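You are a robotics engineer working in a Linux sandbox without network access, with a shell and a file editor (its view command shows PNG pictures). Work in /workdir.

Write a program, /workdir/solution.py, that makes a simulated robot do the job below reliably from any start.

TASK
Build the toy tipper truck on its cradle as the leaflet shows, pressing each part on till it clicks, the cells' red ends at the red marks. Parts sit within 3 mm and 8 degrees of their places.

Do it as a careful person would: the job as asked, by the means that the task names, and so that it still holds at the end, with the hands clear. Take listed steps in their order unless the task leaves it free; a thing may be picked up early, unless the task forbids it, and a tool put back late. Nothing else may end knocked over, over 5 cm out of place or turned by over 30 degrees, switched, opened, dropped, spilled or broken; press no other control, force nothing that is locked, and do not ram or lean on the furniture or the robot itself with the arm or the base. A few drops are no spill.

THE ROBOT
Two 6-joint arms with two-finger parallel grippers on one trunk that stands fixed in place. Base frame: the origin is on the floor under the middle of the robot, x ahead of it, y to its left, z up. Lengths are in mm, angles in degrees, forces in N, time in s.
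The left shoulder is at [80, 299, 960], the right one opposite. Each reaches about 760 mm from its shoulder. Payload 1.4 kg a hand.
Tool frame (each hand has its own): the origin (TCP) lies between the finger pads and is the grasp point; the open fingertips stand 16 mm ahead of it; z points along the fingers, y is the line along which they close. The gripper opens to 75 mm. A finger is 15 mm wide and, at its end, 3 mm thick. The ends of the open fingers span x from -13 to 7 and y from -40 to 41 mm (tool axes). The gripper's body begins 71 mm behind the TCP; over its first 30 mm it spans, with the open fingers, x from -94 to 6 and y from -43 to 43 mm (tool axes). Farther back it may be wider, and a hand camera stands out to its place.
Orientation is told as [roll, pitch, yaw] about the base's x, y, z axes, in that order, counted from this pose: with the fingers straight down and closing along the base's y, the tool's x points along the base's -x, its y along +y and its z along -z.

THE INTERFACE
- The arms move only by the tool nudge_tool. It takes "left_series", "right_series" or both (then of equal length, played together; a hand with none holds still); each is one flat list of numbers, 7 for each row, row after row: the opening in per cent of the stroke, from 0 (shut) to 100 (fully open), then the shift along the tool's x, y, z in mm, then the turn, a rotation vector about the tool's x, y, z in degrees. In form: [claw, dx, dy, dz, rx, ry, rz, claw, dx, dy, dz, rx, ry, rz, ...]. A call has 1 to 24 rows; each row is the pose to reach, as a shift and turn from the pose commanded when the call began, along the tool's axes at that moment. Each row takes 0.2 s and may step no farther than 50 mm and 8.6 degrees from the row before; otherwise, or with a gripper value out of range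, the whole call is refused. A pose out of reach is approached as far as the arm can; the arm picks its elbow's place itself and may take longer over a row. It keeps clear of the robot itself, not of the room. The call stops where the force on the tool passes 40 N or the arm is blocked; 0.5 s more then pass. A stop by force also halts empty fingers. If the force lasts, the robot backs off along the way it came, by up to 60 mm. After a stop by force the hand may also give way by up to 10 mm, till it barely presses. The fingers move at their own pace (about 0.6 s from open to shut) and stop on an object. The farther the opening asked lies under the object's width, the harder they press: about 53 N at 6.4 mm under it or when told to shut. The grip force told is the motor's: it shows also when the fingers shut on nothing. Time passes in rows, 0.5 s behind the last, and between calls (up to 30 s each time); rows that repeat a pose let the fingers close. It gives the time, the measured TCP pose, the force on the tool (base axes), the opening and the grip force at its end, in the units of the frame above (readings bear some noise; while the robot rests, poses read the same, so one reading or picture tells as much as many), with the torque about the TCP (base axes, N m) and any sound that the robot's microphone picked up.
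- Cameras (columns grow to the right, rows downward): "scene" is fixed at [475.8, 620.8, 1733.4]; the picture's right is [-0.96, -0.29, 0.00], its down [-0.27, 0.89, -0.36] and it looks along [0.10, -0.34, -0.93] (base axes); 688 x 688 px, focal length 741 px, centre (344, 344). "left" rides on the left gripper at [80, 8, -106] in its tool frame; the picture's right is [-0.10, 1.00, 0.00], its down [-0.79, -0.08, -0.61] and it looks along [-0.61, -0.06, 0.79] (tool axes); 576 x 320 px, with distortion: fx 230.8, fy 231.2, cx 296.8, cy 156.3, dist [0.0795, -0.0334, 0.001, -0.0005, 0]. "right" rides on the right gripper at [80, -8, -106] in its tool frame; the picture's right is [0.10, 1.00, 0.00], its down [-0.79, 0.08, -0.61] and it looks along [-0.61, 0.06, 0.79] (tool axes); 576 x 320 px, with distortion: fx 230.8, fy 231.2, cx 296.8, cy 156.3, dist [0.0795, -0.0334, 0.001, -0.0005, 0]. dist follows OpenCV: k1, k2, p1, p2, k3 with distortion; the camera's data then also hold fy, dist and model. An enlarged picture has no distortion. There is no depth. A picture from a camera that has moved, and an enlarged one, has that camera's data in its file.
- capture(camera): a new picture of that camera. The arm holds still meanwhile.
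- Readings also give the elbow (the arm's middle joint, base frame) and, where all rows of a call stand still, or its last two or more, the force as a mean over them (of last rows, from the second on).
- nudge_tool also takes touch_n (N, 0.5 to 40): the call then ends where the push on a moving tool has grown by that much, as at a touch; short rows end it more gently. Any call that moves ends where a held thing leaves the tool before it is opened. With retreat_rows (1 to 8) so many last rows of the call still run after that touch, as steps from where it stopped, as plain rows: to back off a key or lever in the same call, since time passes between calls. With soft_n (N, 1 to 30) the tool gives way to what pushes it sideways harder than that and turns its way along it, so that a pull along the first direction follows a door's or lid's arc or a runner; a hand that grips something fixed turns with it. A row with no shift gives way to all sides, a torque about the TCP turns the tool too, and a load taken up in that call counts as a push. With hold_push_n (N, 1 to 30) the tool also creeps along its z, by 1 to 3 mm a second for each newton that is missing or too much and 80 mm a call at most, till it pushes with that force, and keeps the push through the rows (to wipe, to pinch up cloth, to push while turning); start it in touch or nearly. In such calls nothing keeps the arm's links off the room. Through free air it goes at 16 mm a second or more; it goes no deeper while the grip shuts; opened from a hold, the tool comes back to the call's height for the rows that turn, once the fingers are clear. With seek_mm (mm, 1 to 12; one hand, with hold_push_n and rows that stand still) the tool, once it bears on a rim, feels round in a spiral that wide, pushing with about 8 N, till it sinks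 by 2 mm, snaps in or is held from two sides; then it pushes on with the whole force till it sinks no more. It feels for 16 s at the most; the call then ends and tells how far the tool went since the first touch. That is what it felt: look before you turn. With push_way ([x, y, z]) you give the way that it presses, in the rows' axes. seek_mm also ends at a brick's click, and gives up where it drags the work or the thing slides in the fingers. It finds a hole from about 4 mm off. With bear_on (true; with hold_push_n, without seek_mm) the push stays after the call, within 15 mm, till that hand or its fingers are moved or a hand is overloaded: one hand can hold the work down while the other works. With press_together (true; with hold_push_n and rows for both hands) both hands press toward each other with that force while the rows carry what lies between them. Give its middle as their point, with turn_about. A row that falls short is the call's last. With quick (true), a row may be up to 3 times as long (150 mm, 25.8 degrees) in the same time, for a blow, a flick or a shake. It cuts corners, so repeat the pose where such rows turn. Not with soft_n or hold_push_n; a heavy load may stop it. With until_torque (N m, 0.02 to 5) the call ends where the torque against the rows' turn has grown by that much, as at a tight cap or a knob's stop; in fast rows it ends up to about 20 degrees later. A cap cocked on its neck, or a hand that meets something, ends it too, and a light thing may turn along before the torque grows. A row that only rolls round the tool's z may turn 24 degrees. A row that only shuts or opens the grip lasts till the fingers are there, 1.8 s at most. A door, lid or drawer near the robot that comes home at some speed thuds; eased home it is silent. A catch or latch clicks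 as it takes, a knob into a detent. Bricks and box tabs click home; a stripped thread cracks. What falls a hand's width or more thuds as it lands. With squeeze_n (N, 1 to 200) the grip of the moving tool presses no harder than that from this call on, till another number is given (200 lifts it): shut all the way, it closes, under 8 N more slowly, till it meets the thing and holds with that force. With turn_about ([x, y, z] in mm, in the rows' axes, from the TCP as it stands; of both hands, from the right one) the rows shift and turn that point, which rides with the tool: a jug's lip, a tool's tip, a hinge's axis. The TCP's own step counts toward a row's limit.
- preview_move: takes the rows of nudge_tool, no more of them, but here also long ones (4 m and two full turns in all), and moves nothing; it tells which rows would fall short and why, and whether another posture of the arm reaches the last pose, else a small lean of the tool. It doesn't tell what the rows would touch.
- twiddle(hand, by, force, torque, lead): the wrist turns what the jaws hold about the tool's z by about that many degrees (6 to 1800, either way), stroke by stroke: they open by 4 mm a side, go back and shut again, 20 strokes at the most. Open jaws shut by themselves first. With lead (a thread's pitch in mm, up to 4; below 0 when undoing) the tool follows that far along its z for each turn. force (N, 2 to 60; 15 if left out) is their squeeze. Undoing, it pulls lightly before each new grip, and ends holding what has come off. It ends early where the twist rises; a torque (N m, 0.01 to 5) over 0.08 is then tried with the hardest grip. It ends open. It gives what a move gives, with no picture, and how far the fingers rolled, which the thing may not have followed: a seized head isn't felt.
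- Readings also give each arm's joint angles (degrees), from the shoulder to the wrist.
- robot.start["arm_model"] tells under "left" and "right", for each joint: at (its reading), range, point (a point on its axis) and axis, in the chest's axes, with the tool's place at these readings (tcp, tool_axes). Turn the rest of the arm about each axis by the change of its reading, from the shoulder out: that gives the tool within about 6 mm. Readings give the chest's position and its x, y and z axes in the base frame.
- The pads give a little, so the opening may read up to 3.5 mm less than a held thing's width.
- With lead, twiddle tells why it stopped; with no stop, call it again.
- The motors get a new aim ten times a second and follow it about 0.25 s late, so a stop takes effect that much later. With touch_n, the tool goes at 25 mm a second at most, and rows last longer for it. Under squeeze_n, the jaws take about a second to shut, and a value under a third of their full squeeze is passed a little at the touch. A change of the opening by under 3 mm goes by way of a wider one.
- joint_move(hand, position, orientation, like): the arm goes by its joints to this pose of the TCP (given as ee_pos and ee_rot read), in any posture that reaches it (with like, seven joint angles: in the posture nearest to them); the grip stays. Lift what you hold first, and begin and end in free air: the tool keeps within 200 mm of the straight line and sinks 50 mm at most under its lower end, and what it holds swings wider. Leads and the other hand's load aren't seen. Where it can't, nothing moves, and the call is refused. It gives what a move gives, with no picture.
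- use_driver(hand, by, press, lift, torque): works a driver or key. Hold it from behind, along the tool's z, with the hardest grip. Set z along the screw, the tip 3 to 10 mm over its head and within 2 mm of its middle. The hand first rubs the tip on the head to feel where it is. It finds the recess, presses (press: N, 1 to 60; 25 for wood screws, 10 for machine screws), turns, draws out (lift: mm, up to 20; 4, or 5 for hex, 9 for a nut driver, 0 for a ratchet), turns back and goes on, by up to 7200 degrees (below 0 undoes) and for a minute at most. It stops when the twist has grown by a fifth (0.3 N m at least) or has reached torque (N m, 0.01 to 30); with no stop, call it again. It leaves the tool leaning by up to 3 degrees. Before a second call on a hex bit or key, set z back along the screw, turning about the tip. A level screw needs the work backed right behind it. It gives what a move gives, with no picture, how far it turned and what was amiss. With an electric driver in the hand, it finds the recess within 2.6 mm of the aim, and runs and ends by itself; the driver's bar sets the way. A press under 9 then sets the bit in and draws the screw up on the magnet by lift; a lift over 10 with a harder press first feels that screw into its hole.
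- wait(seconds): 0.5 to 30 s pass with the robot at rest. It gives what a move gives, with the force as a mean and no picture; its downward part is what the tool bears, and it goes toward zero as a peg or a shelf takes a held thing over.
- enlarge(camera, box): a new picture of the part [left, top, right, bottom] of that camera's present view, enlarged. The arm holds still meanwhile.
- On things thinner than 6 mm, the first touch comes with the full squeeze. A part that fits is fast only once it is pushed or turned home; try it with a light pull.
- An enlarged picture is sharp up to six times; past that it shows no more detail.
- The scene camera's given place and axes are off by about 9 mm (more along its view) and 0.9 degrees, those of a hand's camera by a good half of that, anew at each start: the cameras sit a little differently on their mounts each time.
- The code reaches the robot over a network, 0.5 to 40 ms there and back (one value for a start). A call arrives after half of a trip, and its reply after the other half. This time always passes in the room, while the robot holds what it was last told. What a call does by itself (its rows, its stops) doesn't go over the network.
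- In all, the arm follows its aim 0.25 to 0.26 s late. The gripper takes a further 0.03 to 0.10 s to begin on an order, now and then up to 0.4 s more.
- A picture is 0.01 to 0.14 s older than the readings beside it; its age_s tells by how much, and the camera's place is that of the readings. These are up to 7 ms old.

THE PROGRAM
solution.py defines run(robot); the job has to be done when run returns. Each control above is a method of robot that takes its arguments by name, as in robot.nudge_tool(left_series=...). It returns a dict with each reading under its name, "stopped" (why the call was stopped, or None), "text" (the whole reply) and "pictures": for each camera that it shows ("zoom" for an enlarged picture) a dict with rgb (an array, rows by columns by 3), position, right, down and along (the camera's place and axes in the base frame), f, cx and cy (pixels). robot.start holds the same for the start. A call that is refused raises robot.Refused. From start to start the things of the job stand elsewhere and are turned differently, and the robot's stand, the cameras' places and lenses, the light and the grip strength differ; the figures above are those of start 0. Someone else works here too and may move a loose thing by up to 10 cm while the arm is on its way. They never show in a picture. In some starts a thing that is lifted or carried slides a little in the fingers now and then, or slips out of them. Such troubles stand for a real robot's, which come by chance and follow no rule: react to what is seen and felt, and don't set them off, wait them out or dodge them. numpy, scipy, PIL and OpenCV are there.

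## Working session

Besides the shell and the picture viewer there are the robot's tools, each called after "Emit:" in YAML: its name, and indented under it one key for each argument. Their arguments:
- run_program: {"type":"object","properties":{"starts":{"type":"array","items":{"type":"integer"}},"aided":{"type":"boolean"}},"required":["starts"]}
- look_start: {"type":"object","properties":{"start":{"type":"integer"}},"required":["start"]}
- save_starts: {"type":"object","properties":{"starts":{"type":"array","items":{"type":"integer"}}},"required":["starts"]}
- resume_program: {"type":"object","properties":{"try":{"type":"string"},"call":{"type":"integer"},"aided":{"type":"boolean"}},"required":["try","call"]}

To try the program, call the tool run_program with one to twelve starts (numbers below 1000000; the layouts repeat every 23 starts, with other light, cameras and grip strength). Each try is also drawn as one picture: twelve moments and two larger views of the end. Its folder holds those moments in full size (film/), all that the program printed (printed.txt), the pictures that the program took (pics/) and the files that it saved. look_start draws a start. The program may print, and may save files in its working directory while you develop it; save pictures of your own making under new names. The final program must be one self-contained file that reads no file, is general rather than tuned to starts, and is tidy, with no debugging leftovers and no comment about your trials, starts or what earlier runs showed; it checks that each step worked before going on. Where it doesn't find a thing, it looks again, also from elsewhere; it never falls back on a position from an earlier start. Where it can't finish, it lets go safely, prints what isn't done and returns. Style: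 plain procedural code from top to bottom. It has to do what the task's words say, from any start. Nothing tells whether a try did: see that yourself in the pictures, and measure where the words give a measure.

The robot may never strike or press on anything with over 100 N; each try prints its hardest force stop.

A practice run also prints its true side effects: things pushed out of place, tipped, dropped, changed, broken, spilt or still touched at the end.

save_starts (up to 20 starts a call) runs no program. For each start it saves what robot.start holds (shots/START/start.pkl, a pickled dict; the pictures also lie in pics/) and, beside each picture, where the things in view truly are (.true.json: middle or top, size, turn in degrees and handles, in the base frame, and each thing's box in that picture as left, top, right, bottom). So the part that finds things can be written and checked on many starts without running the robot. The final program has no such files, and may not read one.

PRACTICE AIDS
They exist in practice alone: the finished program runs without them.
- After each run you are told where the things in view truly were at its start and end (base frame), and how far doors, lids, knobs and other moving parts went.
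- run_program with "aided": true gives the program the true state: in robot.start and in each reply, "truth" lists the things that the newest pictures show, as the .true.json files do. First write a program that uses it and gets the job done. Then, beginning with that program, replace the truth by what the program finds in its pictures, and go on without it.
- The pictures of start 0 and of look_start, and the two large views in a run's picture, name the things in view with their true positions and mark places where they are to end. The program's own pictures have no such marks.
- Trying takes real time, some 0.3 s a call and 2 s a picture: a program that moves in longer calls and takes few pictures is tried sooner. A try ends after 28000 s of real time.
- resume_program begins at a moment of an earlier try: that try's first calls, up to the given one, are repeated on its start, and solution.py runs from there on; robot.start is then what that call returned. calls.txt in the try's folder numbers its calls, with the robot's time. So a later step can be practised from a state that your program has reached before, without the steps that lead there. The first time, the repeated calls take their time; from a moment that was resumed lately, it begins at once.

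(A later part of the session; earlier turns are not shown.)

```bash
cd /workdir && cat src/5_look.py src/6_plan.py
```

```text
# ---------------------------------------------------------------- looking

BODY = box(-94, 8, -65, 65, -120, -60)


def joined(things):
    return shape([apply(thing.pose, solid) for thing in things for solid in KINDS[thing.name].form.solids])


def middle_of(thing):
    return apply(thing.pose, KINDS[thing.name].middle)


def truck(job):
    return [thing for thing in job.things if thing.fitted]


def look(job, points, camera="left"):
    """An enlarged picture that takes in these points, and what hides things in it."""
    lens, tool = job.robot.start["pictures"][camera], tool_pose(job)
    pose, least = (tool @ job.eye, 0.3) if camera == "left" else (job.scene, 0.2)
    size = np.array(lens["rgb"].shape[1::-1])
    local = apply(inv(pose), points)
    pixels = ([lens["cx"], lens["cy"]] + 1.03 * lens["f"] * local[:, :2] / local[:, 2:].clip(20)).clip(0, size)
    half = size * np.clip(((np.ptp(pixels, axis=0) + 30) / size).max(), least, 1) / 2
    middle = ((pixels.min(0) + pixels.max(0)) / 2).clip(half, size - half)
    frame = np.r_[middle - half, middle + half].round().astype(int).tolist()
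    reply = job.robot.enlarge(camera=camera, box=frame)
    listen(job, reply)
    view = make_view(reply["pictures"]["zoom"], job.balance[camera])
    view.pose = pose
    if job.held:
        job.held.pose = tool @ job.in_hand
    view.hand = (shape(finger_solids(job.width) + carriage_solids(job.width) + [BODY]), tool)
    return block(job, view, [])


def block(job, view, leave_out):
    """The view with the hand and all things but these as what may hide something."""
    view.blockers = [view.hand] + [(KINDS[thing.name].form, thing.pose) for thing in others(job, *leave_out)]
    return view


def others(job, *things):
    return [thing for thing in job.things if not thing.lost and all(thing is not t for t in things)]


def calibrate_eye(job):
    """Find how the camera sits on the hand from how the fingers show in it."""
    sights = []
    for opening in (STROKE, 45, 22):
        jaws(job, opening)
        view = look(job, apply(tool_pose(job), box(-10, 10, -opening / 2 - 8, opening / 2 + 8, -25, 22)))
        view.pose, view.blockers = job.eye, []
        sights.append((shape(finger_solids(job.width)), view))
    result = fit(sights, np.eye(4), (7, 5, 7, 0.4, 0.4, 0.4))
    if result.share > 0.3:
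        job.eye = inv(result.pose) @ job.eye
    return result.share > 0.3


def locate_hand(job, view):
    """Correct the arm's errors by how the cradle and the truck show in a view (a Kalman step)."""
    tool = tool_pose(job)
    pivot = shift(*tool[:3, 3])
    job.doubt += np.diag(np.r_[np.full(6, 0.1), np.zeros(12)] ** 2)
    rates = np.transpose([gap(tool, tool_pose(job, errors=job.errors + 0.01 * e)) / 0.01 for e in np.eye(18)])
    spread = np.linalg.cholesky(rates @ job.doubt @ rates.T)
    result = fit([(joined(truck(job)), block(job, view, truck(job)))], np.eye(4), spread, pivot)
    if result.share < 0.22:
        return False
    gain = job.doubt @ rates.T @ inv(spread).T
    job.errors = job.errors + gain @ result.state
    job.doubt -= gain @ (np.eye(6) - inv(result.information)) @ gain.T
    view.pose, view.hand = tool_pose(job) @ job.eye, (view.hand[0], tool_pose(job))
    if job.held:
        job.held.pose[:] = tool_pose(job) @ job.in_hand
    return True


def corners(things, margin=0):
    """The corners of boxes round things."""
    return np.vstack([apply(t.pose, box(*np.c_[KINDS[t.name].low - margin, KINDS[t.name].high + margin].ravel()))
                      for t in things])


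def locate_truck(job, view):
    """Correct the arm's errors, and follow the truck through the play that it has in the cradle."""
    if not locate_hand(job, view):
        raise Trouble("the truck doesn't show as it should")
    parts = truck(job)[1:]
    if parts:
        result = fit([(joined(parts), block(job, view, parts))], np.eye(4), (0.5, 0.5, 0, 0, 0, 0.3), parts[0].pose)
        for part in parts:
            part.pose[:] = result.pose @ part.pose


def locate(job, view, thing, spread, pivot=None):
    return fit([(KINDS[thing.name].form, block(job, view, [thing]))], thing.pose, spread, pivot)


def locate_held(job, view):
    """Find how the held thing lies between the fingers; it may have slid or turned there."""
    pads = tool_pose(job) @ shift(z=8)
    askew = 10 if job.held.name == "beacon" else 1.5
    kept, slid = (locate(job, view, job.held, spread, pads)
                  for spread in ((0.6, 0.4, 0.6, 0.5, 0.8, 0.5), (4, 0.8, 4, askew, 9, askew)))
    result = slid if slid.share > kept.share + 0.08 else kept
    if result.share < 0.22:
        result = locate(job, view, job.held, (8, 1, 8, askew, 20, askew), pads)
    if result.share < 0.22:
        raise Trouble(f"the {job.held.name} doesn't show in the fingers")
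    job.held.pose[:] = result.pose
    job.in_hand = inv(tool_pose(job)) @ result.pose


def right_way_round(view, pose):
    """A wheel's pose, turned round if need be: its hole is darker than the face round it, its hub is lighter."""
    side = np.sign(apply(inv(pose), view.pose[:3, 3])[1])
    rings = (round_bar(1, (0, 0), *((8 * side, r) for r in radii)) for radii in ((0, 0.6, 1.2), (5, 7, 9, 10.5)))
    middle, face = (np.percentile(view.rgb[cells_of(view, project(view, apply(pose, ring)))][:, :2].mean(1), 15)
                    for ring in rings)
    return pose if (middle < 0.95 * face) == (side > 0) else pose @ turn(z=180)


# ---------------------------------------------------------------- keeping clear

FINGER_SKIN = np.vstack([skin(finger_solids(0)[:1], 3), skin(finger_solids(0)[1:2], 7), skin(carriage_solids(0)[:1], 14)])
BODY_SKIN = skin([BODY, box(-80, -10, -35, 35, -200, -120)], 16)
CAMERA_SKIN = skin([box(-13, 13, -13, 13, -27, 0)], 7)
TABLE = np.array([0, 0, 1, 0])
LEAFLET = np.array([0, -0.866, 0.5, 54])  # the plane that the leaflet leans behind


def hand_skin(job, width):
    finger = FINGER_SKIN + [0, width / 2, 0]
    return np.vstack([finger, finger * [1, -1, 1], BODY_SKIN, apply(job.eye, CAMERA_SKIN)])


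def clearance(tools, points, things, most=20, planes=(TABLE, LEAFLET)):
    """For each tool pose, how far points that ride on the tool keep from table, leaflet and things."""
    least = np.full(len(tools), float(most))
    for plane in planes:
        local = plane @ tools
        least = np.minimum(least, (local[:, :3] @ points.T).min(1) + local[:, 3])
    for thing in things:
        form = KINDS[thing.name].form
        middle = (form.corners.min(0) + form.corners.max(0)) / 2
        radius = length(form.corners - middle).max() + most
        poses = inv(thing.pose) @ tools
        centres = apply(inv(poses), [middle])[:, 0]
        pose, point = np.nonzero((centres ** 2).sum(1)[:, None] - 2 * centres @ points.T + (points ** 2).sum(1) < radius ** 2)
        local = np.einsum("nij,nj->ni", poses[pose, :3, :3], points[point]) + poses[pose, :3, 3]
        np.minimum.at(least, pose, distance(local, form, most))
    return least


def raised(job, joints, height):
    """Joint angles that have the tool higher, and leaning more if they must."""
    for lean in (0, 6, 12, 20, 30):
        tool = tool_pose(job, joints)
        axis = np.cross(tool[:3, 3] - apply(job.base, job.arm.points[0]), [0, 0, 1])
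        goal = shift(*tool[:3, 3] + [0, 0, height]) @ from_six(np.r_[0, 0, 0, lean * axis / length(axis)]) @ shift(*-tool[:3, 3]) @ tool
        higher, room = reach(job, goal, joints)
        if room > 1:
            return higher
    return joints - [0, height / 9, 0, 0, 0, 0]


def travel(job, goal):
    """Go to joint angles, by as low a way as keeps the hand and what it holds clear of everything."""
    points = hand_skin(job, job.width)
    if job.held:
        points = np.vstack([points, apply(job.in_hand, KINDS[job.held.name].skin)])
    heights = (0, 30, 60, 100, 150)
    ups, downs = ([raised(job, joints, h) if h else joints for h in heights] for joints in (job.joints, goal))
    ways = []
    for up, down in sorted(np.ndindex(5, 5), key=sum):
        corners = [job.joints, ups[up], downs[down], goal]
        legs = [np.linspace(a, b, int(length((b - a) * [10, 9, 7, 4, 4, 2]) / 18) + 2)[1:]
                for a, b in zip(corners, corners[1:]) if abs(a - b).max() > 0.01]
        tools = tool_pose(job, np.vstack([job.joints] + legs))
        clear = clearance(tools, points, others(job, job.held))
        wanted = np.minimum(16, np.minimum(*(clear[k] - 3 + 0.2 * length((tools - tools[k])[:, :3, 3]) for k in (0, -1))))
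        ways.append(((clear - wanted).min(), legs))
        if ways[-1][0] >= 0:
            break
    for leg in max(ways, key=lambda way: way[0])[1]:
        follow(job, np.vstack([leg[1:-1:2], leg[-1]]))
    jump(job, job.joints)


def approach(job, goal, offset):
    """Travel to a tool pose shifted by an offset, or by as much of it as the arm reaches."""
    travel(job, line(job, shift(*offset) @ goal, goal, None, 2)[0])


def hand_pose(anchor, azimuth, tilt, roll=0):
    """The tool pose that has the fingertips' lower corner at the anchor. The fingers lean from straight down
    by tilt toward the azimuth, and that plane is rolled about the azimuth's line."""
    return shift(*anchor) @ turn(z=azimuth) @ turn(x=roll) @ turn(y=180 - tilt) @ shift(-6.5, 0, -16)


def grips(name, far=False):
    """Ways to hold a kind of thing: the tool's poses in its frame, the widths between the pads and demerits.
    With far, also those that reach farthest and serve only to fetch it nearer."""
    def ways(width, anchors, azimuths, tilts, best, twist=0, roll=0, demerit=0.0):
        return [(turn(z=azimuth) @ hand_pose((-back, side, height), twist, tilt, roll), width,
                 demerit + abs(tilt - best) / 25 + (twist + roll) / 20 + k / 5)
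                for k, (back, side, height) in enumerate(anchors) for azimuth in azimuths for tilt in tilts]

    if name == "chassis":
        found = (ways(54, [(50, 0, 8)], [180], range(10, 55, 4), 24)
                 + ways(54, [(10, 0, 6)], [0], range(0, 49, 4), 20, demerit=1))
    elif name == "axle":
        found = ways(30, [(6, 0, 8.5)], [0, 180], range(20, 53, 4), 28)
    elif name == "gearbox":
        found = (ways(26, [(-1, 0, 12.5), (3, 0, 12.5)], [180], range(0, 57, 4), 36)
                 + ways(26, [(6, 0, 12.5)], [0], range(0, 49, 4), 20))
    elif name == "cell":
        found = ways(14, [(5, 0, -3.5)], [0, 180], range(-12, 49, 4), 24)
    elif name == "cover":
        found = ways(54, [(6, 0, 9)], [0, 180], range(10, 59, 4), 30)
    elif name == "wheel":
        found = (ways(44, [(4, 0, -5), (0, 0, -5), (-3, 0, -5)], [90, -90], range(16, 57, 4), 30)
                 + ways(44, [(-5.5, 0, -5), (-8, 0, -5)], [90, -90], range(40, 57, 4), 40, demerit=0.6))
    elif name == "cab":
        found = (ways(52, [(4, 0, 30)], [180, 0], range(10, 67, 4), 34)
                 + ways(52, [(16, 0, 30)], [180], range(50, 67, 2), 34))
    elif name == "bed":
        found = ways(58, [(0, 0, 14), (20, 0, 16), (40, 0, 22)], [180], range(10, 63, 4), 34)
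        found += far * ways(3, [(39, 27.5, 33)], [180], range(40, 69, 2), 40, demerit=1)
        for twist in far * (0, 12, 24):
            found += ways(3, [(6, -59.5, 33)], [90], range(40, 69, 2), 40, twist=twist, demerit=1)
    else:
        found = ways(16, [(3, 0, 4)], range(-45, 46, 15), range(12, 53, 4), 28)
        for roll, back, height in far * ((0, 3, 6), (0, 0, 7.5), (12, 0, 7.5), (18, 0, 7.5), (24, 0, 7.5), (29, 0, 8)):
            found += ways(16, [(back, 0, height)], [-0.8 * roll], np.arange(50, 59, 0.5), 28, roll=roll, demerit=1 - back / 5)
    return [np.array(column) for column in zip(*found)]


def grips_all_round(name, pose):
    """Ways to hold a thing that lies anyhow, told as by grips: from all sides that have the fingers point down."""
    spins = range(-60, 91, 30) if on_end(name, pose) else [0]
    found = []
    for axis, width, place in HANDLES[name]:
        for spin, sense, depth in product(spins, (0, 180), (5, 1) if name in AXES else (5, 1, -3.5)):
            handle = spun(name, spin) @ shift(*place) @ turn(z=sense + 90 * (axis == 0))
            ways = (handle @ turn(y=angle) @ shift(z=depth - 16) for angle in range(0, 360, 3))
            found += [(way, width, (5 - depth) / 6 + abs(spin) / 200) for way in ways
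                      if -0.68 < -(pose @ way)[2, 0] < 0.82 and (pose @ way)[2, 2] < -0.56]
    return [np.array(column) for column in zip(*found)]


def squared(grip):
    """A grip as it is once the pads have turned flat faces square to themselves."""
    pad, across = apply(grip, [3, 0, 10]), grip[:3, 1]
    return shift(*pad) @ from_six(np.r_[0, 0, 0, np.degrees(np.cross(across, across.round()))]) @ shift(*-pad) @ grip


def rate(job, thing, tools, widths, spare, way=DOWN, force=0):
    """A mark in mm for how well the hand can hold a thing at these tool poses, having come along a way."""
    joints, room = reach(job, tools)
    for k in np.flatnonzero(room > 0) if force else ():
        pushing = joints[k] + push_lead(job, joints[k], force * way)
        room[k] = min(room[k], (pushing - job.arm.limits[0]).min(), (job.arm.limits[1] - pushing).min())
    before, room_before = reach(job, shift(*-18 * way) @ tools, joints)
    elbow = np.minimum(joints, before)[:, 2]  # a nearly straight arm moves coarsely
    marks = np.min([room, room_before + 3, (elbow - 21) / 8], 0).clip(max=8)
    for width in set(widths):
        points = hand_skin(job, min(width + spare, STROKE))
        for back in (0, 14):
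            some = np.flatnonzero((widths == width) & (marks > -4))
            clear = clearance(shift(*-back * way) @ tools[some], points, others(job, thing), 8)
            marks[some] = np.minimum(marks[some], clear)
    return marks


def merit(*marks):
    """One figure for several marks: the least counts most, and little is gained past 3 mm."""
    return np.minimum(np.min(np.broadcast_arrays(*marks), 0), 3) + 0.05 * sum(marks)


def seat_pose(seat, offset=np.eye(4)):
    """Where a part is to be; an offset is taken about its origin, along the axes of what it sits on."""
    return seat.on.pose @ shift(*seat.place) @ offset @ seat.turned


def rate_seats(job, thing, seats, poses, widths):
    """A mark for each seat and each grip."""
    return np.array([rate(job, thing, seat_pose(seat) @ poses, widths, 3, seat.way, seat.most) for seat in seats])


def table_room(job, tools, widths):
    """How far the hand keeps from the table at tool poses."""
    return clearance(tools, hand_skin(job, min(widths.max() + 12, STROKE)), [], 8, [TABLE])


def resting_places(job, thing, lie):
    """Free places to set a thing down in a lie, and their demerits: spots on the table where parts lay,
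    and the holders of its kind."""
    spots = [middle_of(new_thing(other.name, other.home))[:2] for other in job.things
             if other.name in PARTS and other.home is not None and not KINDS[other.name].rest]
    spots.sort(key=lambda spot: length(spot - apply(job.base, job.arm.points[0])[:2]))
    places = [shift(*spot) @ turn(z=angle) @ lying(thing.name, lie) for spot in spots[:4] for angle in range(0, 360, 12)]
    held = KINDS[thing.name].rest and lie == UPRIGHT
    holders = [other.home @ turn(z=angle) for other in job.things if held and other.name == thing.name and other.holder
               for angle in (0, 180)]
    demerits = np.r_[np.full(len(places), 2.0 * bool(held)), np.zeros(len(holders))]
    places = np.array(places + holders)
    obstacles = [other for other in others(job, thing) if other.name != "holder"]
    free = clearance(places, KINDS[thing.name].skin, obstacles, 12, [LEAFLET])
    return places[free >= free.max() - 3], demerits[free >= free.max() - 3]


def onward(job, thing, seats, lie):
    """The grips that take a thing on from a lie, as grips tells them, and marks for them where they lead:
    at a seat, or on the table in a better lie."""
    if lie == UPRIGHT:
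        poses, widths, demerits = grips(thing.name)
        return poses, widths, demerits, rate_seats(job, thing, seats, poses, widths).max(0)
    poses, widths, demerits = grips_all_round(thing.name, lying(thing.name, lie))
    marks = np.max([table_room(job, lying(thing.name, better) @ poses, widths)
                    for better in better_lies(thing.name, lie)], 0)
    return poses, widths, demerits, np.minimum(marks, table_room(job, lying(thing.name, lie) @ poses, widths))


def staging(job, thing, seats, lie, poses, widths):
    """For each of these grips, the merit and the pose of the best place to set the thing down in a lie,
    from where it can be taken on."""
    next_poses, next_widths, demerits, marks = onward(job, thing, seats, lie)
    places, drawbacks = resting_places(job, thing, lie)
    again = np.max([merit(rate(job, thing, places @ next_poses[k], next_widths[[k] * len(places)], 12), marks[k])
                    - demerits[k] for k in np.argsort(demerits - merit(marks))[:4]], 0) - drawbacks
    places, again = (values[np.argsort(-again)[:480 // len(poses)]] for values in (places, again))
    merits = np.array([again + merit(rate(job, thing, places @ pose, np.full(len(places), width), 12))
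                       for pose, width in zip(poses, widths)])
    return merits.max(1), places[merits.argmax(1)]


def out_of_reach(job, thing):
    """Whether it is the beacon, standing so far off that only the fingertips get to it."""
    far = length((thing.pose[:3, 3] - apply(job.base, job.arm.points[0]))[:2]) > 640
    return far and thing.name == "beacon" and lie_of(thing) == UPRIGHT


def choose_grip(job, thing, seats):
    """The best grip for a thing where it lies, and its width. Unless it serves at a seat, also the lie
    in which it is to set the thing down first."""
    lie = lie_of(thing)
    if lie == UPRIGHT:
        poses, widths, demerits, seated = onward(job, thing, seats, lie)
        here = rate(job, thing, thing.pose @ poses, widths, 12)
        direct = merit(here, seated) - demerits
        best = direct.argmax()
        if min(here[best], seated[best]) > 0.5 and direct[best] > (merit(8, seated) - demerits).max() - 2:
            return poses[best], widths[best], None
        poses, widths, demerits = grips(thing.name, far=True)
        here = rate(job, thing, thing.pose @ poses, widths, 12)
        if out_of_reach(job, thing) and here.max() > -2:
            return poses[(merit(here) - demerits).argmax()], widths[0], lie
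    if lie != UPRIGHT or (here.max() < 0.5 and thing.taken):
        poses, widths, demerits = grips_all_round(thing.name, thing.pose)
        here = rate(job, None, thing.pose @ poses, widths, 12)
    for aim in better_lies(thing.name, lie) + [lie]:
        marks = np.minimum(here, table_room(job, lying(thing.name, aim) @ poses, widths))
        if marks.max() > (-2 if aim == lie else 1):
            some = np.flatnonzero(marks > min(marks.max() - 0.7, 3))
            some = some[np.argsort(demerits[some], kind="stable")][:48]
            some = some[::len(some) // 12 + 1]
            later = staging(job, thing, seats, aim, poses[some], widths[some])[0]
            best = some[(merit(here[some]) - 0.5 * demerits[some] + later).argmax()]
            if aim == lie or later.max() > 1.5:
                return poses[best], widths[best], aim
    raise Trouble(f"the hand can't get at the {thing.name}")
```

```bash
cd /workdir && cat src/7_survey.py src/9_run.py
```

```text
# ---------------------------------------------------------------- finding the things on the table

TABLE_HEIGHTS = (750, 800, 700, 850, 650)
WORK_AREA = np.mgrid[-380:351:4, -260:81:4, 0:1].reshape(3, -1).T
WIDE_AREA = np.mgrid[-400:421:4, -290:141:4, 0:1].reshape(3, -1).T
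PLAINEST_FIRST = ("cell", "bed", "cab", "cover", "beacon", "axle", "chassis", "wheel", "gearbox")
ASIDE_OF_TABLE = shift(150, 520, 1000) @ turn(z=60) @ turn(y=180)


def new_thing(name, pose=None):
    """A thing of the job. Without a pose it counts as lost till it is found."""
    return SimpleNamespace(name=name, pose=pose, home=pose, lost=pose is None, fitted=False, taken=False,
                           holder=False)


def balance_colours(job, view, camera):
    spots = np.array([spot for _, spot in KINDS["cradle"].spots])
    shown = spots[in_sight(view, spots, [view.hand])]
    if len(shown):
        job.balance[camera] = CRADLE_COLOUR / np.median(view.rgb[cells_of(view, project(view, shown))], 0).clip(60)


def find_cradle(job):
    """Find the cradle with the scene camera and make its frame the one that places are told in."""
    view = make_view(job.robot.capture(camera="scene")["pictures"]["scene"])
    places = np.mgrid[150:900:5, -500:1000:5, 0:1].reshape(3, -1).T
    places = places[length(places[:, :2] - job.arm.points[0, :2]) < 780]
    found = (pose for height in TABLE_HEIGHTS
             for score, pose in detect_upright(view, "cradle", places + [0, 0, height], 1) if score > 1.12)
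    pose, job.scene = next(found, None), view.pose
    if pose is None:
        raise Trouble("the cradle doesn't show")
    if apply(inv(pose), job.arm.points[0])[1] > 0:
        pose = pose @ turn(z=180)
    view = look(job, corners([new_thing("cradle", pose)], 40), "scene")
    sight = apply(inv(pose), view.pose[:3, 3])
    spread = np.diag([3.0, 3, 0, 0, 0, 2])
    spread[:3, 2] = 25 * sight / length(sight)
    job.base = inv(fit([(KINDS["cradle"].form, view)], pose, spread[:, [0, 1, 2, 5]]).pose)
    job.scene = view.pose = job.base @ view.pose
    view.hand = (view.hand[0], tool_pose(job))
    balance_colours(job, view, "scene")
    job.things[0].pose, job.things[0].lost, job.things[0].fitted = np.eye(4), False, True


def best_way_round(view, name, pose, spread):
    """Fit a thing as it is thought to lie and turned round: the best score of edges and colours, and that pose."""
    middle = shift(*KINDS[name].middle)
    angles = dict(cover=(0, 90), cab=(0, 90, 180, 270), wheel=(0,)).get(name, range(0, KINDS[name].period, 180))
    fits = [fit([(KINDS[name].form, view)], pose @ middle @ turn(z=angle) @ inv(middle), spread) for angle in angles]
    score, pose = max(((f.share + colour_share(view, KINDS[name], f.pose), f.pose) for f in fits), key=lambda pair: pair[0])
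    return score, right_way_round(view, pose) if name == "wheel" else pose


def bearing(job, place):
    """The direction from the shoulder to a place."""
    x, y, _ = place - apply(job.base, job.arm.points[0])
    return np.degrees(np.arctan2(y, x))


def facing_out(job, name, pose):
    """A pose, spun to suit the arm if it is that of a round thing whose axis stands upright."""
    if not on_end(name, pose):
        return pose
    x, y, _ = pose[:3, HANDLES[name][0][0]]
    return pose @ spun(name, (bearing(job, pose[:3, 3]) + 90 - np.degrees(np.arctan2(y, x))) * pose[2, AXES[name]].round())


def spot(job, view, camera, thing):
    """Look for a lost thing in a view of the table, and make sure of it in a closer one."""
    places = WORK_AREA + [0, 0, KINDS[thing.name].rest]
    for other in (other for other in others(job) if other.name != "holder"):
        local, size = apply(inv(other.pose), places), KINDS[other.name]
        places = places[((local < size.low - 6) | (local > size.high + 6))[:, :2].any(1)]
    best = 1.0
    for _, pose in detect_upright(block(job, view, []), thing.name, places, 3):
        close = look(job, corners([new_thing(thing.name, pose)], 20), camera)
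        score, pose = best_way_round(close, thing.name, pose, (2, 2, 0, 0, 0, 3 * (KINDS[thing.name].period > 1)))
        if score > best:
            best, thing.pose, thing.lost = score, facing_out(job, thing.name, pose), False
        if best > 1.2:
            break


def spot_lost(job, camera):
    view = look(job, WORK_AREA, camera)
    for thing in sorted((t for t in job.things if t.lost), key=lambda t: PLAINEST_FIRST.index(t.name)):
        spot(job, view, camera, thing)


def step_aside(job):
    travel(job, solve(job.arm, ASIDE_OF_TABLE, job.joints)[0])


def survey(job):
    """Find the lost things: with the scene camera, and failing that with the hand's, from several places."""
    step_aside(job)
    spot_lost(job, "scene")
    for anchor, azimuth, tilt in (((30, -190, 130), 110, 5), ((-110, -130, 130), 150, 25), ((200, -130, 130), 90, 0)):
        if any(thing.lost for thing in job.things):
            travel(job, reach(job, hand_pose(anchor, azimuth, tilt))[0])
            spot_lost(job, "left")


def fallen_poses(job, view, name, area):
    """Turns that a fallen thing may have, each with the places of an area where it would rest on what is there."""
    sort, tops = fallen(name), np.zeros((700, 700))
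    for other in others(job):
        points = apply(other.pose, skin(KINDS[other.name].form.solids, 1.5))
        np.maximum.at(tops, tuple((points[:, :2].T / 2 + 350).astype(int).clip(0, 699)), points[:, 2])

    def under(points):
        return tops[tuple(np.moveaxis(points[..., :2] / 2 + 350, -1, 0).astype(int).clip(0, 699))]

    floor = area + under(area)[:, None] * [0, 0, 1]
    area = area[np.any([shows(view, sort.spots[0][0], floor + [0, 0, height]) for height in (7, 16, 28)], 0)]
    lies = dict(cell=[(0, -25), (0, -12), (0, 0), (0, 12), (0, 25)], wheel=[(x, 0) for x in range(0, 91, 15)],
                beacon=[(0, y) for y in range(0, 181, 30)]).get(name, [UPRIGHT] + LIES.get(name, []))
    points = np.random.default_rng(0).permutation(sort.skin)[:200]
    for lie in lies:
        for angle in range(0, 1 if on_end(name, turn(*lie)) else 360, 12):
            turned = turn(z=angle) @ turn(*lie) @ shift(*-sort.middle)
            body = apply(turned, points)
            heights = (under(area[:, None] + 0.85 * body) - body[:, 2]).max(1)
            yield turned, area + heights[:, None] * [0, 0, 1]


def levelled(thing):
    """A thing's pose, made to rest flat on the table if it nearly does."""
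    flat = lying(thing.name, lie_of(thing))
    flat = shift(*middle_of(thing)[:2]) @ turn(z=heading(thing.pose @ inv(flat))) @ flat
    off = gap(thing.pose, flat)
    return flat if off[2] < 4.5 and length(off[3:]) < 9 else thing.pose


def fit_fallen(view, name, pose):
    """The score and the pose of a fit that lets a thing lean."""
    result = fit([(KINDS[name].form, view)], pose, freedom(name, 3, 7), pose @ shift(*KINDS[name].middle))
    return result.share + 0.4 * colour_share(view, fallen(name), result.pose), result.pose


def spot_fallen(job, view, thing, area, seats, count):
    poses = detect(view, fallen(thing.name), fallen_poses(job, view, thing.name, area), count)
    poses += [shift(*-2 * seat.way) @ seat_pose(seat) for seat in seats]
    return best_apart([fit_fallen(view, thing.name, pose) for pose in poses], 0)


def look_down_at(job, place, side):
    """Take the hand over a place, turned to one side, so that its camera has a free view of it."""
    tools = np.array([shift(*place) @ turn(z=bearing(job, place) + side * share) @ turn(y=180 - tilt) @ shift(-12, 0, -back)
                      for tilt in range(-10, 51, 10) for share in (1, 0.5, 0) for back in (95, 130)])
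    marks = rate(job, None, tools, np.full(len(tools), STROKE), 0)
    travel(job, reach(job, tools[(marks.clip(max=3) - 0.01 * np.arange(len(tools))).argmax()])[0])


def seek_near(job, thing, place, radius, seats):
    """Look for a fallen thing round a place with the hand's camera, from several sides if need be."""
    area = np.mgrid[-radius:radius + 1:3, -radius:radius + 1:3, 0:1].reshape(3, -1).T + place * [1, 1, 0]
    seats = [seat for seat in seats if length(seat_pose(seat)[:2, 3] - place[:2]) < radius]
    best = 0.62
    for side in (0, 80, -80):
        look_down_at(job, place, side)
        view = look(job, np.vstack([area, area + [0, 0, place[2] + 20]]))
        locate_hand(job, view)
        results = spot_fallen(job, block(job, view, []), thing, area, seats, 8)
        for score, pose in results[:3]:
            close = look(job, corners([new_thing(thing.name, pose)], 12))
            score, pose = fit_fallen(close, thing.name, pose)
            if score > best:
                pose = right_way_round(close, pose) if thing.name == "wheel" else pose
                best, thing.pose = score, facing_out(job, thing.name, pose)
                thing.pose = levelled(thing)
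        if best > 0.85 or (side and best == 0.62):
            break
    thing.lost = best == 0.62


def seek(job, thing, seats):
    """Find a thing that fell or was moved: where it was last, then where the scene camera hints at it,
    and then in the places that are hidden from that camera."""
    jaws(job, STROKE)
    if thing.taken:
        seek_near(job, thing, (middle_of(thing) * [1, 1, 0.7]), 66, seats)
    if thing.lost and not thing.taken:
        survey(job)
    if thing.lost:
        step_aside(job)
        view = look(job, WIDE_AREA, "scene")
        hints = best_apart(spot_fallen(job, view, thing, WIDE_AREA, [], 10), 30)[:3]
        places = [(middle_of(new_thing(thing.name, pose)), 24) for _, pose in hints]
        for place, radius in places + [(np.array([x, y, 20.0]), 66) for x in (-120, 0, 120) for y in (70, -60)]:
            if thing.lost:
                seek_near(job, thing, place, radius, seats)


def find_hand(job):
    """Learn how the hand truly stands by looking at the cradle from several sides."""
    seen = 0
    for anchor, azimuth, tilt in (((30, -65, 150), 115, 15), ((0, -10, 110), 110, 25),
                                  ((-30, 0, 110), 180, 35), ((40, -30, 100), 75, 40)):
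        travel(job, reach(job, hand_pose(anchor, azimuth, tilt))[0])
        view = look(job, corners(truck(job), 10 if seen else 60))
        if locate_hand(job, view):
            if not seen and len(truck(job)) == 1:
                balance_colours(job, view, "left")
            seen += 1
    if seen < 2:
        raise Trouble("the hand's camera doesn't see the cradle")
# ---------------------------------------------------------------- the job


def make_job(robot):
    """All that is known of the arm, the cameras and the things, as it stands at the start."""
    doubt = np.r_[1, 1.5, 1.5, 1.5, 1.5, 1.5, 15, 15, 18, 0.3, 0.3, 1.2, 2, 2, 2, 0.5, 0.5, 0.5]
    job = SimpleNamespace(robot=robot, arm=make_arm(robot.start, "left"), base=np.eye(4), errors=np.zeros(18),
                          doubt=np.diag(doubt ** 2), opening=STROKE, held=None, clicked=False,
                          balance=dict(scene=1, left=1), things=[new_thing(name) for name in ["cradle"] + PARTS])
    take_readings(job, robot.start)
    job.command = job.joints
    job.eye = inv(tool_pose(job)) @ make_view(robot.start["pictures"]["left"]).pose
    return job


def get_ready(job):
    """Take the hands out of the scene camera's way, find the things, and learn the hand's errors."""
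    job.robot.joint_move(hand="right", position=[260, -250, 1020], orientation=[0, 0, 0],
                         like=job.robot.start["right_joint angles"])
    jump(job, solve(job.arm, ASIDE_OF_TABLE, job.joints)[0])
    find_cradle(job)
    spot_lost(job, "scene")
    for tilt in (40, 30, 50):
        travel(job, reach(job, hand_pose((20, -10, 150), 90, tilt))[0])
        if calibrate_eye(job):
            break
    find_hand(job)
    if any(thing.lost for thing in job.things):
        survey(job)
    job.things += [new_thing("holder", shift(*thing.pose[:2, 3])) for thing in others(job) if KINDS[thing.name].rest]
    for thing in others(job):
        thing.home, thing.holder = thing.pose.copy(), KINDS[thing.name].rest > 0


def build_truck(job):
    for name in PARTS:
        loose = [thing for thing in job.things if thing.name == name and not thing.fitted]
        if loose:
            mount(job, min(loose, key=lambda thing: np.inf if thing.lost else thing.pose[:2, 3] @ [0.1, 1]))


def leave(job):
    """Put down what the hand still holds, and take the hand away."""
    if job.held:
        seats = seats_for(job, job.held)
        recover(job, seats)
        if job.held:
            set_down(job, seats, lie_of(job.held))
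    if truck(job):
        step_aside(job)


def run(robot):
    job = make_job(robot)
    for steps in ((get_ready, build_truck), (leave,)):
        try:
            for step in steps:
                step(job)
        except (Trouble, robot.Refused) as trouble:
            print(trouble)
    left = [thing.name for thing in job.things if thing.name in PARTS and not thing.fitted]
    print("Not fitted: " + ", ".join(left) if left else "The truck is built.")
```

```bash
cd /workdir && cat src/8_job.py
```

```text
# ---------------------------------------------------------------- handling the parts

TRIES = 48
FORCES = (3, 6, 10, 14, 19)
ASIDE = np.array([(0, 0), (1.2, 0), (-1.2, 0), (0, 1.2), (0, -1.2), (2.5, 0), (-2.5, 0)])


def seat(on, place, depth, angle=0, spin=0, way=DOWN, tight=0, most=19, entry=((np.eye(4), (0, 0, 0)),)):
    """depth: how far the part goes in along its way; tight: how much of that it goes only when pressed;
    most: the greatest force; entry: the offsets from the seat that the part passes, and the forces there."""
    return SimpleNamespace(on=on, place=place, depth=depth, turned=turn(y=spin, z=angle), way=np.array(way, float),
                           tight=tight, most=most, entry=entry)


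def seats_for(job, thing):
    """The free seats for a part, as the leaflet shows them. A wheel keeps to the side that it stood ready for."""
    name, on = thing.name, {part.name: part for part in truck(job)}
    chassis = on.get("chassis")
    low_end_first = [(shift(-3, 0, 4) @ turn(y=8), (0, 0, -1)), (shift(1, 0, 3) @ turn(y=8), (2, 0, -2)),
                     (shift(1, 0, 3) @ turn(y=8), (5, 0, -2)), (np.eye(4), (4, 0, -3))]
    seats = dict(
        chassis=[seat(on["cradle"], (0, 0, 40), 7, most=6)],
        axle=[seat(chassis, (60, 0, 3), 10, angle, entry=[(shift(0.7), (0, 0, 0))]) for angle in (0, 180)],
        gearbox=[seat(chassis, (-62, 0, 3), 10)],
        cell=[seat(chassis, (10.5, y, 16), 7, angle, entry=low_end_first) for y, angle in ((-10.6, 0), (10.6, 180))],
        cover=[seat(chassis, (10.5, 0, 7), 10, angle, entry=[(shift(0.7), (0, 0, 0))]) for angle in (0, 180)],
        wheel=[seat(chassis, (x, 37 * side, 10), 10, 90 + 90 * side, spin, (0, -side, 0), tight=8, most=14)
               for x in (60, -62) for side, spin in ((-1, 0), (1, 0), (1, -7), (1, -14))],
        cab=[seat(chassis, (66, 0, 18), 7)],
        bed=[seat(chassis, (-30, 0, 28), 7)],
        beacon=[seat(on.get("cab"), (-5, 0, 50), 6, 125)])[name]
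    seats = [s for s in seats if all(length((seat_pose(s) - t.pose)[:3, 3]) > 5 for t in truck(job) if t.name == name)]
    return [s for s in seats if name == "wheel" and thing.taken and s.way @ thing.home[:3, 1] > 0] or seats


def seat_under(thing, seats):
    """The seat that a part lies in, but for the last push."""
    for seat in seats:
        off = gap(seat_pose(seat), thing.pose)
        if thing.name in AXES:
            axis = AXES[thing.name]
            off[3:] = np.degrees(seat_pose(seat)[:3, axis] - thing.pose[:3, axis])
        along, angle = (2, 2.5) if thing.name == "chassis" else (max(seat.tight, 4.5), 9)
        if length(np.cross(off[:3], seat.way)) < 2.5 and abs(off[:3] @ seat.way) < along and length(off[3:]) < angle:
            return seat
    return None


def find(job, thing):
    """The pose at which the hand's camera sees a loose thing. In the robot's plans the thing keeps its height,
    which is known better than the hand's."""
    view = look(job, corners([thing], 14))
    lean = min(0.8 + 0.5 * np.degrees(length(turn(*lie_of(thing))[2, :3] - thing.pose[2, :3])), 4)
    yaw = 4 * (not on_end(thing.name, thing.pose))
    result = locate(job, view, thing, (6, 6, 2.5, lean, lean, yaw), shift(*middle_of(thing)))
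    if result.share < 0.33:
        thing.lost = True
        raise Trouble(f"the {thing.name} isn't where it was")
    seen = right_way_round(view, result.pose) if thing.name == "wheel" else result.pose
    thing.pose = shift(z=middle_of(thing)[2] - apply(seen, KINDS[thing.name].middle)[2]) @ seen
    return seen


def grasp(job, thing, grip, width, squeeze):
    """Close the fingers on a thing. Gives False where it lies so far off that the grip has to be chosen anew."""
    planned = thing.pose @ grip
    height = corners([thing])[:, 2].max() - apply(planned, [6.5, 0, 16])[2]
    jaws(job, min(width + 16, STROKE))
    travel(job, raised(job, line(job, planned, planned, None, 1)[0], height + 22))
    goal = find(job, thing) @ grip
    if abs(gap(goal, planned)).max() > 12:
        return False
    follow(job, line(job, shift(z=height + 14) @ goal, goal, job.joints, 6)[:1])
    allowed = 1.6 if thing.name == "beacon" else 2.6
    for _ in range(4):
        settle(job, goal, DOWN, 0.6 * allowed, 0.6 * allowed)
        planned, goal = goal, find(job, thing) @ grip
        if abs(gap(goal, planned)).max() > 12:
            raise Trouble(f"the {thing.name} was moved")
        if length(gap(goal, tool_pose(job))[:3]) < allowed:
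            break
    jaws(job, 0, squeeze_n=squeeze)
    if not width - 4 < job.width < width + 3 or job.width < 0.6:
        raise Trouble(f"the fingers didn't close on the {thing.name}")
    if not thing.taken:
        thing.holder = thing.holder and length((thing.pose - thing.home)[:3, 3]) < 12
        thing.home, thing.taken = thing.pose.copy(), True
    off = from_six(to_six(inv(tool_pose(job)) @ goal) * [1, 0, 1, 0, 1, 0])
    job.in_hand = off @ inv(grip if thing.name in AXES else squared(grip))
    job.held, job.held_width = thing, job.width
    return True


def look_at_held(job):
    job.held.pose = tool_pose(job) @ job.in_hand
    locate_held(job, look(job, corners([job.held], 8)))


def let_go(job, spare):
    """Ease off, open the fingers by so much, or less where they have no room, and lift the hand away."""
    while spare > 5 and clearance(tool_pose(job)[None], hand_skin(job, job.width + spare), others(job, job.held))[0] < 1.5:
        spare -= 2
    send(job, [job.joints])
    job.held = None
    jaws(job, job.width + spare)
    follow(job, [raised(job, job.joints, height) for height in (10, 20, 30, 40)])


def press(job, goal, lead, force):
    joints = reach(job, goal, job.joints)[0]
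    send(job, [joints + lead + push_lead(job, joints, np.array(force, float))], touching=True)


def go_in(job, start, goal, lead):
    send(job, line(job, start, goal, job.joints, 4) + lead, touching=True)


def set_down(job, seats, lie):
    """Put the held thing down in a lie, at a free place from which it can be taken on."""
    thing = job.held
    place = staging(job, thing, seats, lie, *present_grip(job))[1][0]
    approach(job, place @ inv(job.in_hand), -27 * DOWN)
    with suppress(Trouble):
        look_at_held(job)
    goal = place @ inv(job.in_hand)
    lead = settle(job, shift(z=9) @ goal, DOWN, 1.2, 3.5)
    go_in(job, shift(z=9) @ goal, goal, lead)
    press(job, goal, lead, 2 * DOWN)
    thing.pose = place.copy()
    let_go(job, 14)


def draw_near(job):
    """Slide the held thing over the table toward the arm."""
    toward = (apply(job.base, job.arm.points[0]) - job.held.pose[:3, 3]) * [1, 1, 0]
    step = shift(*50 * toward / length(toward))
    job.held.pose = step @ job.held.pose
    glide(job, shift(z=1.5) @ step @ tool_pose(job))
    let_go(job, 14)


def take(job, thing, seats):
    """Pick a loose thing up. Gives the lie to set it down in, where it can't go to a seat in this grip."""
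    grip, width, lie = choose_grip(job, thing, seats)
    by_the_tips = lie and out_of_reach(job, thing)
    on_its_rod = thing.name == "wheel" and seat_under(thing, seats)
    if grasp(job, thing, grip, width, 6 if by_the_tips else 15 if lie and thing.name == "beacon" else 50):
        if by_the_tips:
            draw_near(job)
        elif not on_its_rod:
            follow(job, [raised(job, job.joints, 25)])
            with suppress(Trouble):
                look_at_held(job)
    return None if on_its_rod else lie


def present_grip(job):
    return inv(job.in_hand)[None], np.array([job.held_width])


def offer(job, seat, aside):
    """Bring the held part to just before its seat, by eye. Gives that tool pose and the lead that met it."""
    def before(distance):
        return shift(*aside - seat.way * (seat.depth + distance)) @ seat_pose(seat, seat.entry[0][0]) @ inv(job.in_hand)

    if length(gap(before(5), tool_pose(job))[:3]) > 16:
        approach(job, before(5), -7 * seat.way - 9 * DOWN)
        locate_truck(job, look(job, corners(truck(job))))
    lead = None
    for allowed in (0, 1.1, 1.4, 1.8, 99):
        near = corners([job.held], 8)
        view = look(job, np.vstack([near, apply(seat_pose(seat) @ inv(job.held.pose), near)]))
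        locate_held(job, view)
        locate_truck(job, view)
        if rate_seats(job, job.held, [seat], *present_grip(job))[0, 0] < -1.5:
            raise Trouble(f"the {job.held.name} lies badly in the fingers")
        miss = gap(before(5), tool_pose(job))
        if length(np.cross(miss[:3], seat.way)) < allowed and length(miss[3:]) < 2 * allowed:
            break
        lead = settle(job, before(5), seat.way, 0.8, 3.5)
    return before(5), lead


def insert(job, seat, misses):
    """Put the held part in its seat. After misses it aims a little aside, mostly along the line of sight,
    where the eye judges worst. Gives the tool pose at which the part is home, and the lead of the commands."""
    sight = (seat_pose(seat) @ inv(job.in_hand) @ job.eye - seat_pose(seat))[:3, 3]
    across = np.cross(sight, seat.way) / length(np.cross(sight, seat.way))
    aside = ASIDE[misses] @ np.array([np.cross(seat.way, across), across])
    start, lead = offer(job, seat, aside)
    goals = [shift(*aside) @ seat_pose(seat, offset) @ inv(job.in_hand) for offset, _ in seat.entry]
    go_in(job, start, shift(*-seat.tight * seat.way) @ goals[0], lead)
    for goal, (_, force) in zip(goals, seat.entry):
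        if any(force):
            press(job, goal, lead, force)
    return goals[-1], lead


def press_home(job, seat, goal, lead):
    """Press the held part on, harder and harder, till it clicks or proves to bear on something else.
    The hand is kept from creeping up, which would lift the truck."""
    lower = 0
    for force in FORCES:
        miss = gap(goal, tool_pose(job))[:3]
        left = miss @ seat.way
        if job.clicked or force > seat.most or (force > 6 and left > (2.5 if seat.tight else seat.depth + 1)):
            break
        lower += 0.7 * min(miss[2], 0) * bool(seat.tight)
        press(job, shift(*[0, 0, lower] - seat.way * max(left - 1.5, 0)) @ goal, lead, force * (seat.way + 0.1 * DOWN))


def how_far_out(job, seat):
    """How far the held part, as the picture shows it, stands off its seat."""
    view, hand = look(job, corners([job.held], 25)), shift(*tool_pose(job)[:3, 3])
    locate_held(job, view)
    seen = fit([(joined(truck(job)), block(job, view, truck(job)))], np.eye(4), (4, 4, 4, 1.2, 1.2, 1.2), hand)
    return length((job.held.pose - seen.pose @ seat_pose(seat))[:3, 3])


def withdraw(job, seat):
    glide(job, shift(*-seat.way * (seat.depth + 10)) @ seat_pose(seat) @ inv(job.in_hand))


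def put_in(job, seat, misses):
    """Try once to seat the held part. It stays in the hand if it has missed."""
    thing = job.held
    if seat.tight and seat_under(thing, [seat]):
        press_home(job, seat, shift(*seat.depth * seat.way) @ tool_pose(job), np.zeros(6))
    else:
        press_home(job, seat, *insert(job, seat, misses))
    if not job.clicked and how_far_out(job, seat) > (6 if seat.tight else 3):
        return withdraw(job, seat)
    thing.pose = seat_pose(seat)
    let_go(job, 10)
    if not job.clicked:
        review(job, thing)


def poke(job, thing):
    """Press on the top of a part that lies in its seat, with the shut fingertips."""
    place = apply(thing.pose, dict(cab=(-15, 0, 50), bed=(0, 0, 9.4)).get(thing.name, (0, 0, KINDS[thing.name].high[2])))
    tools = np.array([hand_pose(place, azimuth, tilt) for azimuth in range(90, 181, 30) for tilt in range(20, 60, 10)])
    marks = rate(job, None, shift(z=4) @ tools, np.zeros(len(tools)), 0, DOWN, 19)
    goal = tools[(marks - 3 * length(tools[:, :2, 2])).argmax()]
    jaws(job, 0)
    approach(job, goal, -24 * DOWN)
    lead = settle(job, shift(z=7) @ goal, DOWN, 1.5, 3.5)
    go_in(job, shift(z=7) @ goal, goal, lead)
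    for force in FORCES:
        if not job.clicked:
            press(job, goal, lead, force * DOWN)
    let_go(job, 0)
    if not job.clicked:
        review(job, thing)


def review(job, thing):
    """See how a part lies that was let go on the truck."""
    jaws(job, STROKE)
    locate_truck(job, look(job, corners(truck(job) + [thing])))
    result = locate(job, look(job, corners([thing], 15)), thing, freedom(thing.name, 3, 3))
    thing.pose, thing.lost = result.pose, result.share < 0.25


def recover(job, seats):
    """After trouble: free the hand and lift it, and trust less in what is known of it."""
    job.doubt[:6, :6] += 0.2 ** 2 * np.eye(6)
    if job.clicked or not job.held:
        job.held, job.opening = None, min(job.width + 10, STROKE)
        send(job, [job.joints])
    for seat in seats:
        if job.held and length((seat_pose(seat) - tool_pose(job) @ job.in_hand)[:3, 3]) < seat.depth + 2:
            withdraw(job, seat)
    follow(job, [raised(job, job.joints, height) for height in (15, 30, 45)])
    jump(job, job.joints)


def mount(job, thing):
    """Fit one part to the truck: step by step as it lies, with as many tries as it takes, within reason."""
    job.clicked, lie, misses, troubles, troubled, poked = False, None, 0, 0, False, False
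    for _ in range(TRIES):
        seats = seats_for(job, thing)
        try:
            if troubled or (job.clicked and job.held):
                troubled = False
                recover(job, seats)
            elif job.clicked:
                seat = min(seats, key=lambda seat: length((seat_pose(seat) - thing.pose)[:3, 3]))
                thing.pose, thing.lost, thing.fitted = seat_pose(seat), False, True
            elif thing.lost:
                seek(job, thing, seats)
                if thing.lost:
                    break
            elif job.held:
                marks = rate_seats(job, thing, seats, *present_grip(job))[:, 0]
                if lie or marks.max() < -1.5 or misses >= len(ASIDE) or troubles > 2:
                    set_down(job, seats, lie or UPRIGHT)
                else:
                    put_in(job, seat_under(thing, seats) or seats[marks.argmax()], misses)
                    misses += 1
            elif seat_under(thing, seats) and thing.name == "chassis":
                thing.fitted = True
            elif seat_under(thing, seats) and thing.name != "wheel" and not poked:
                poked = True
                poke(job, thing)
            else:
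                misses, troubles, poked = 0, 0, False
                lie = take(job, thing, seats)
        except (Trouble, job.robot.Refused) as trouble:
            print(f"{thing.name}: {trouble}")
            troubles, troubled = troubles + 1, True
        if thing.fitted:
            return
    raise Trouble(f"the {thing.name} can't be {'found' if thing.lost else 'fitted'}")
```

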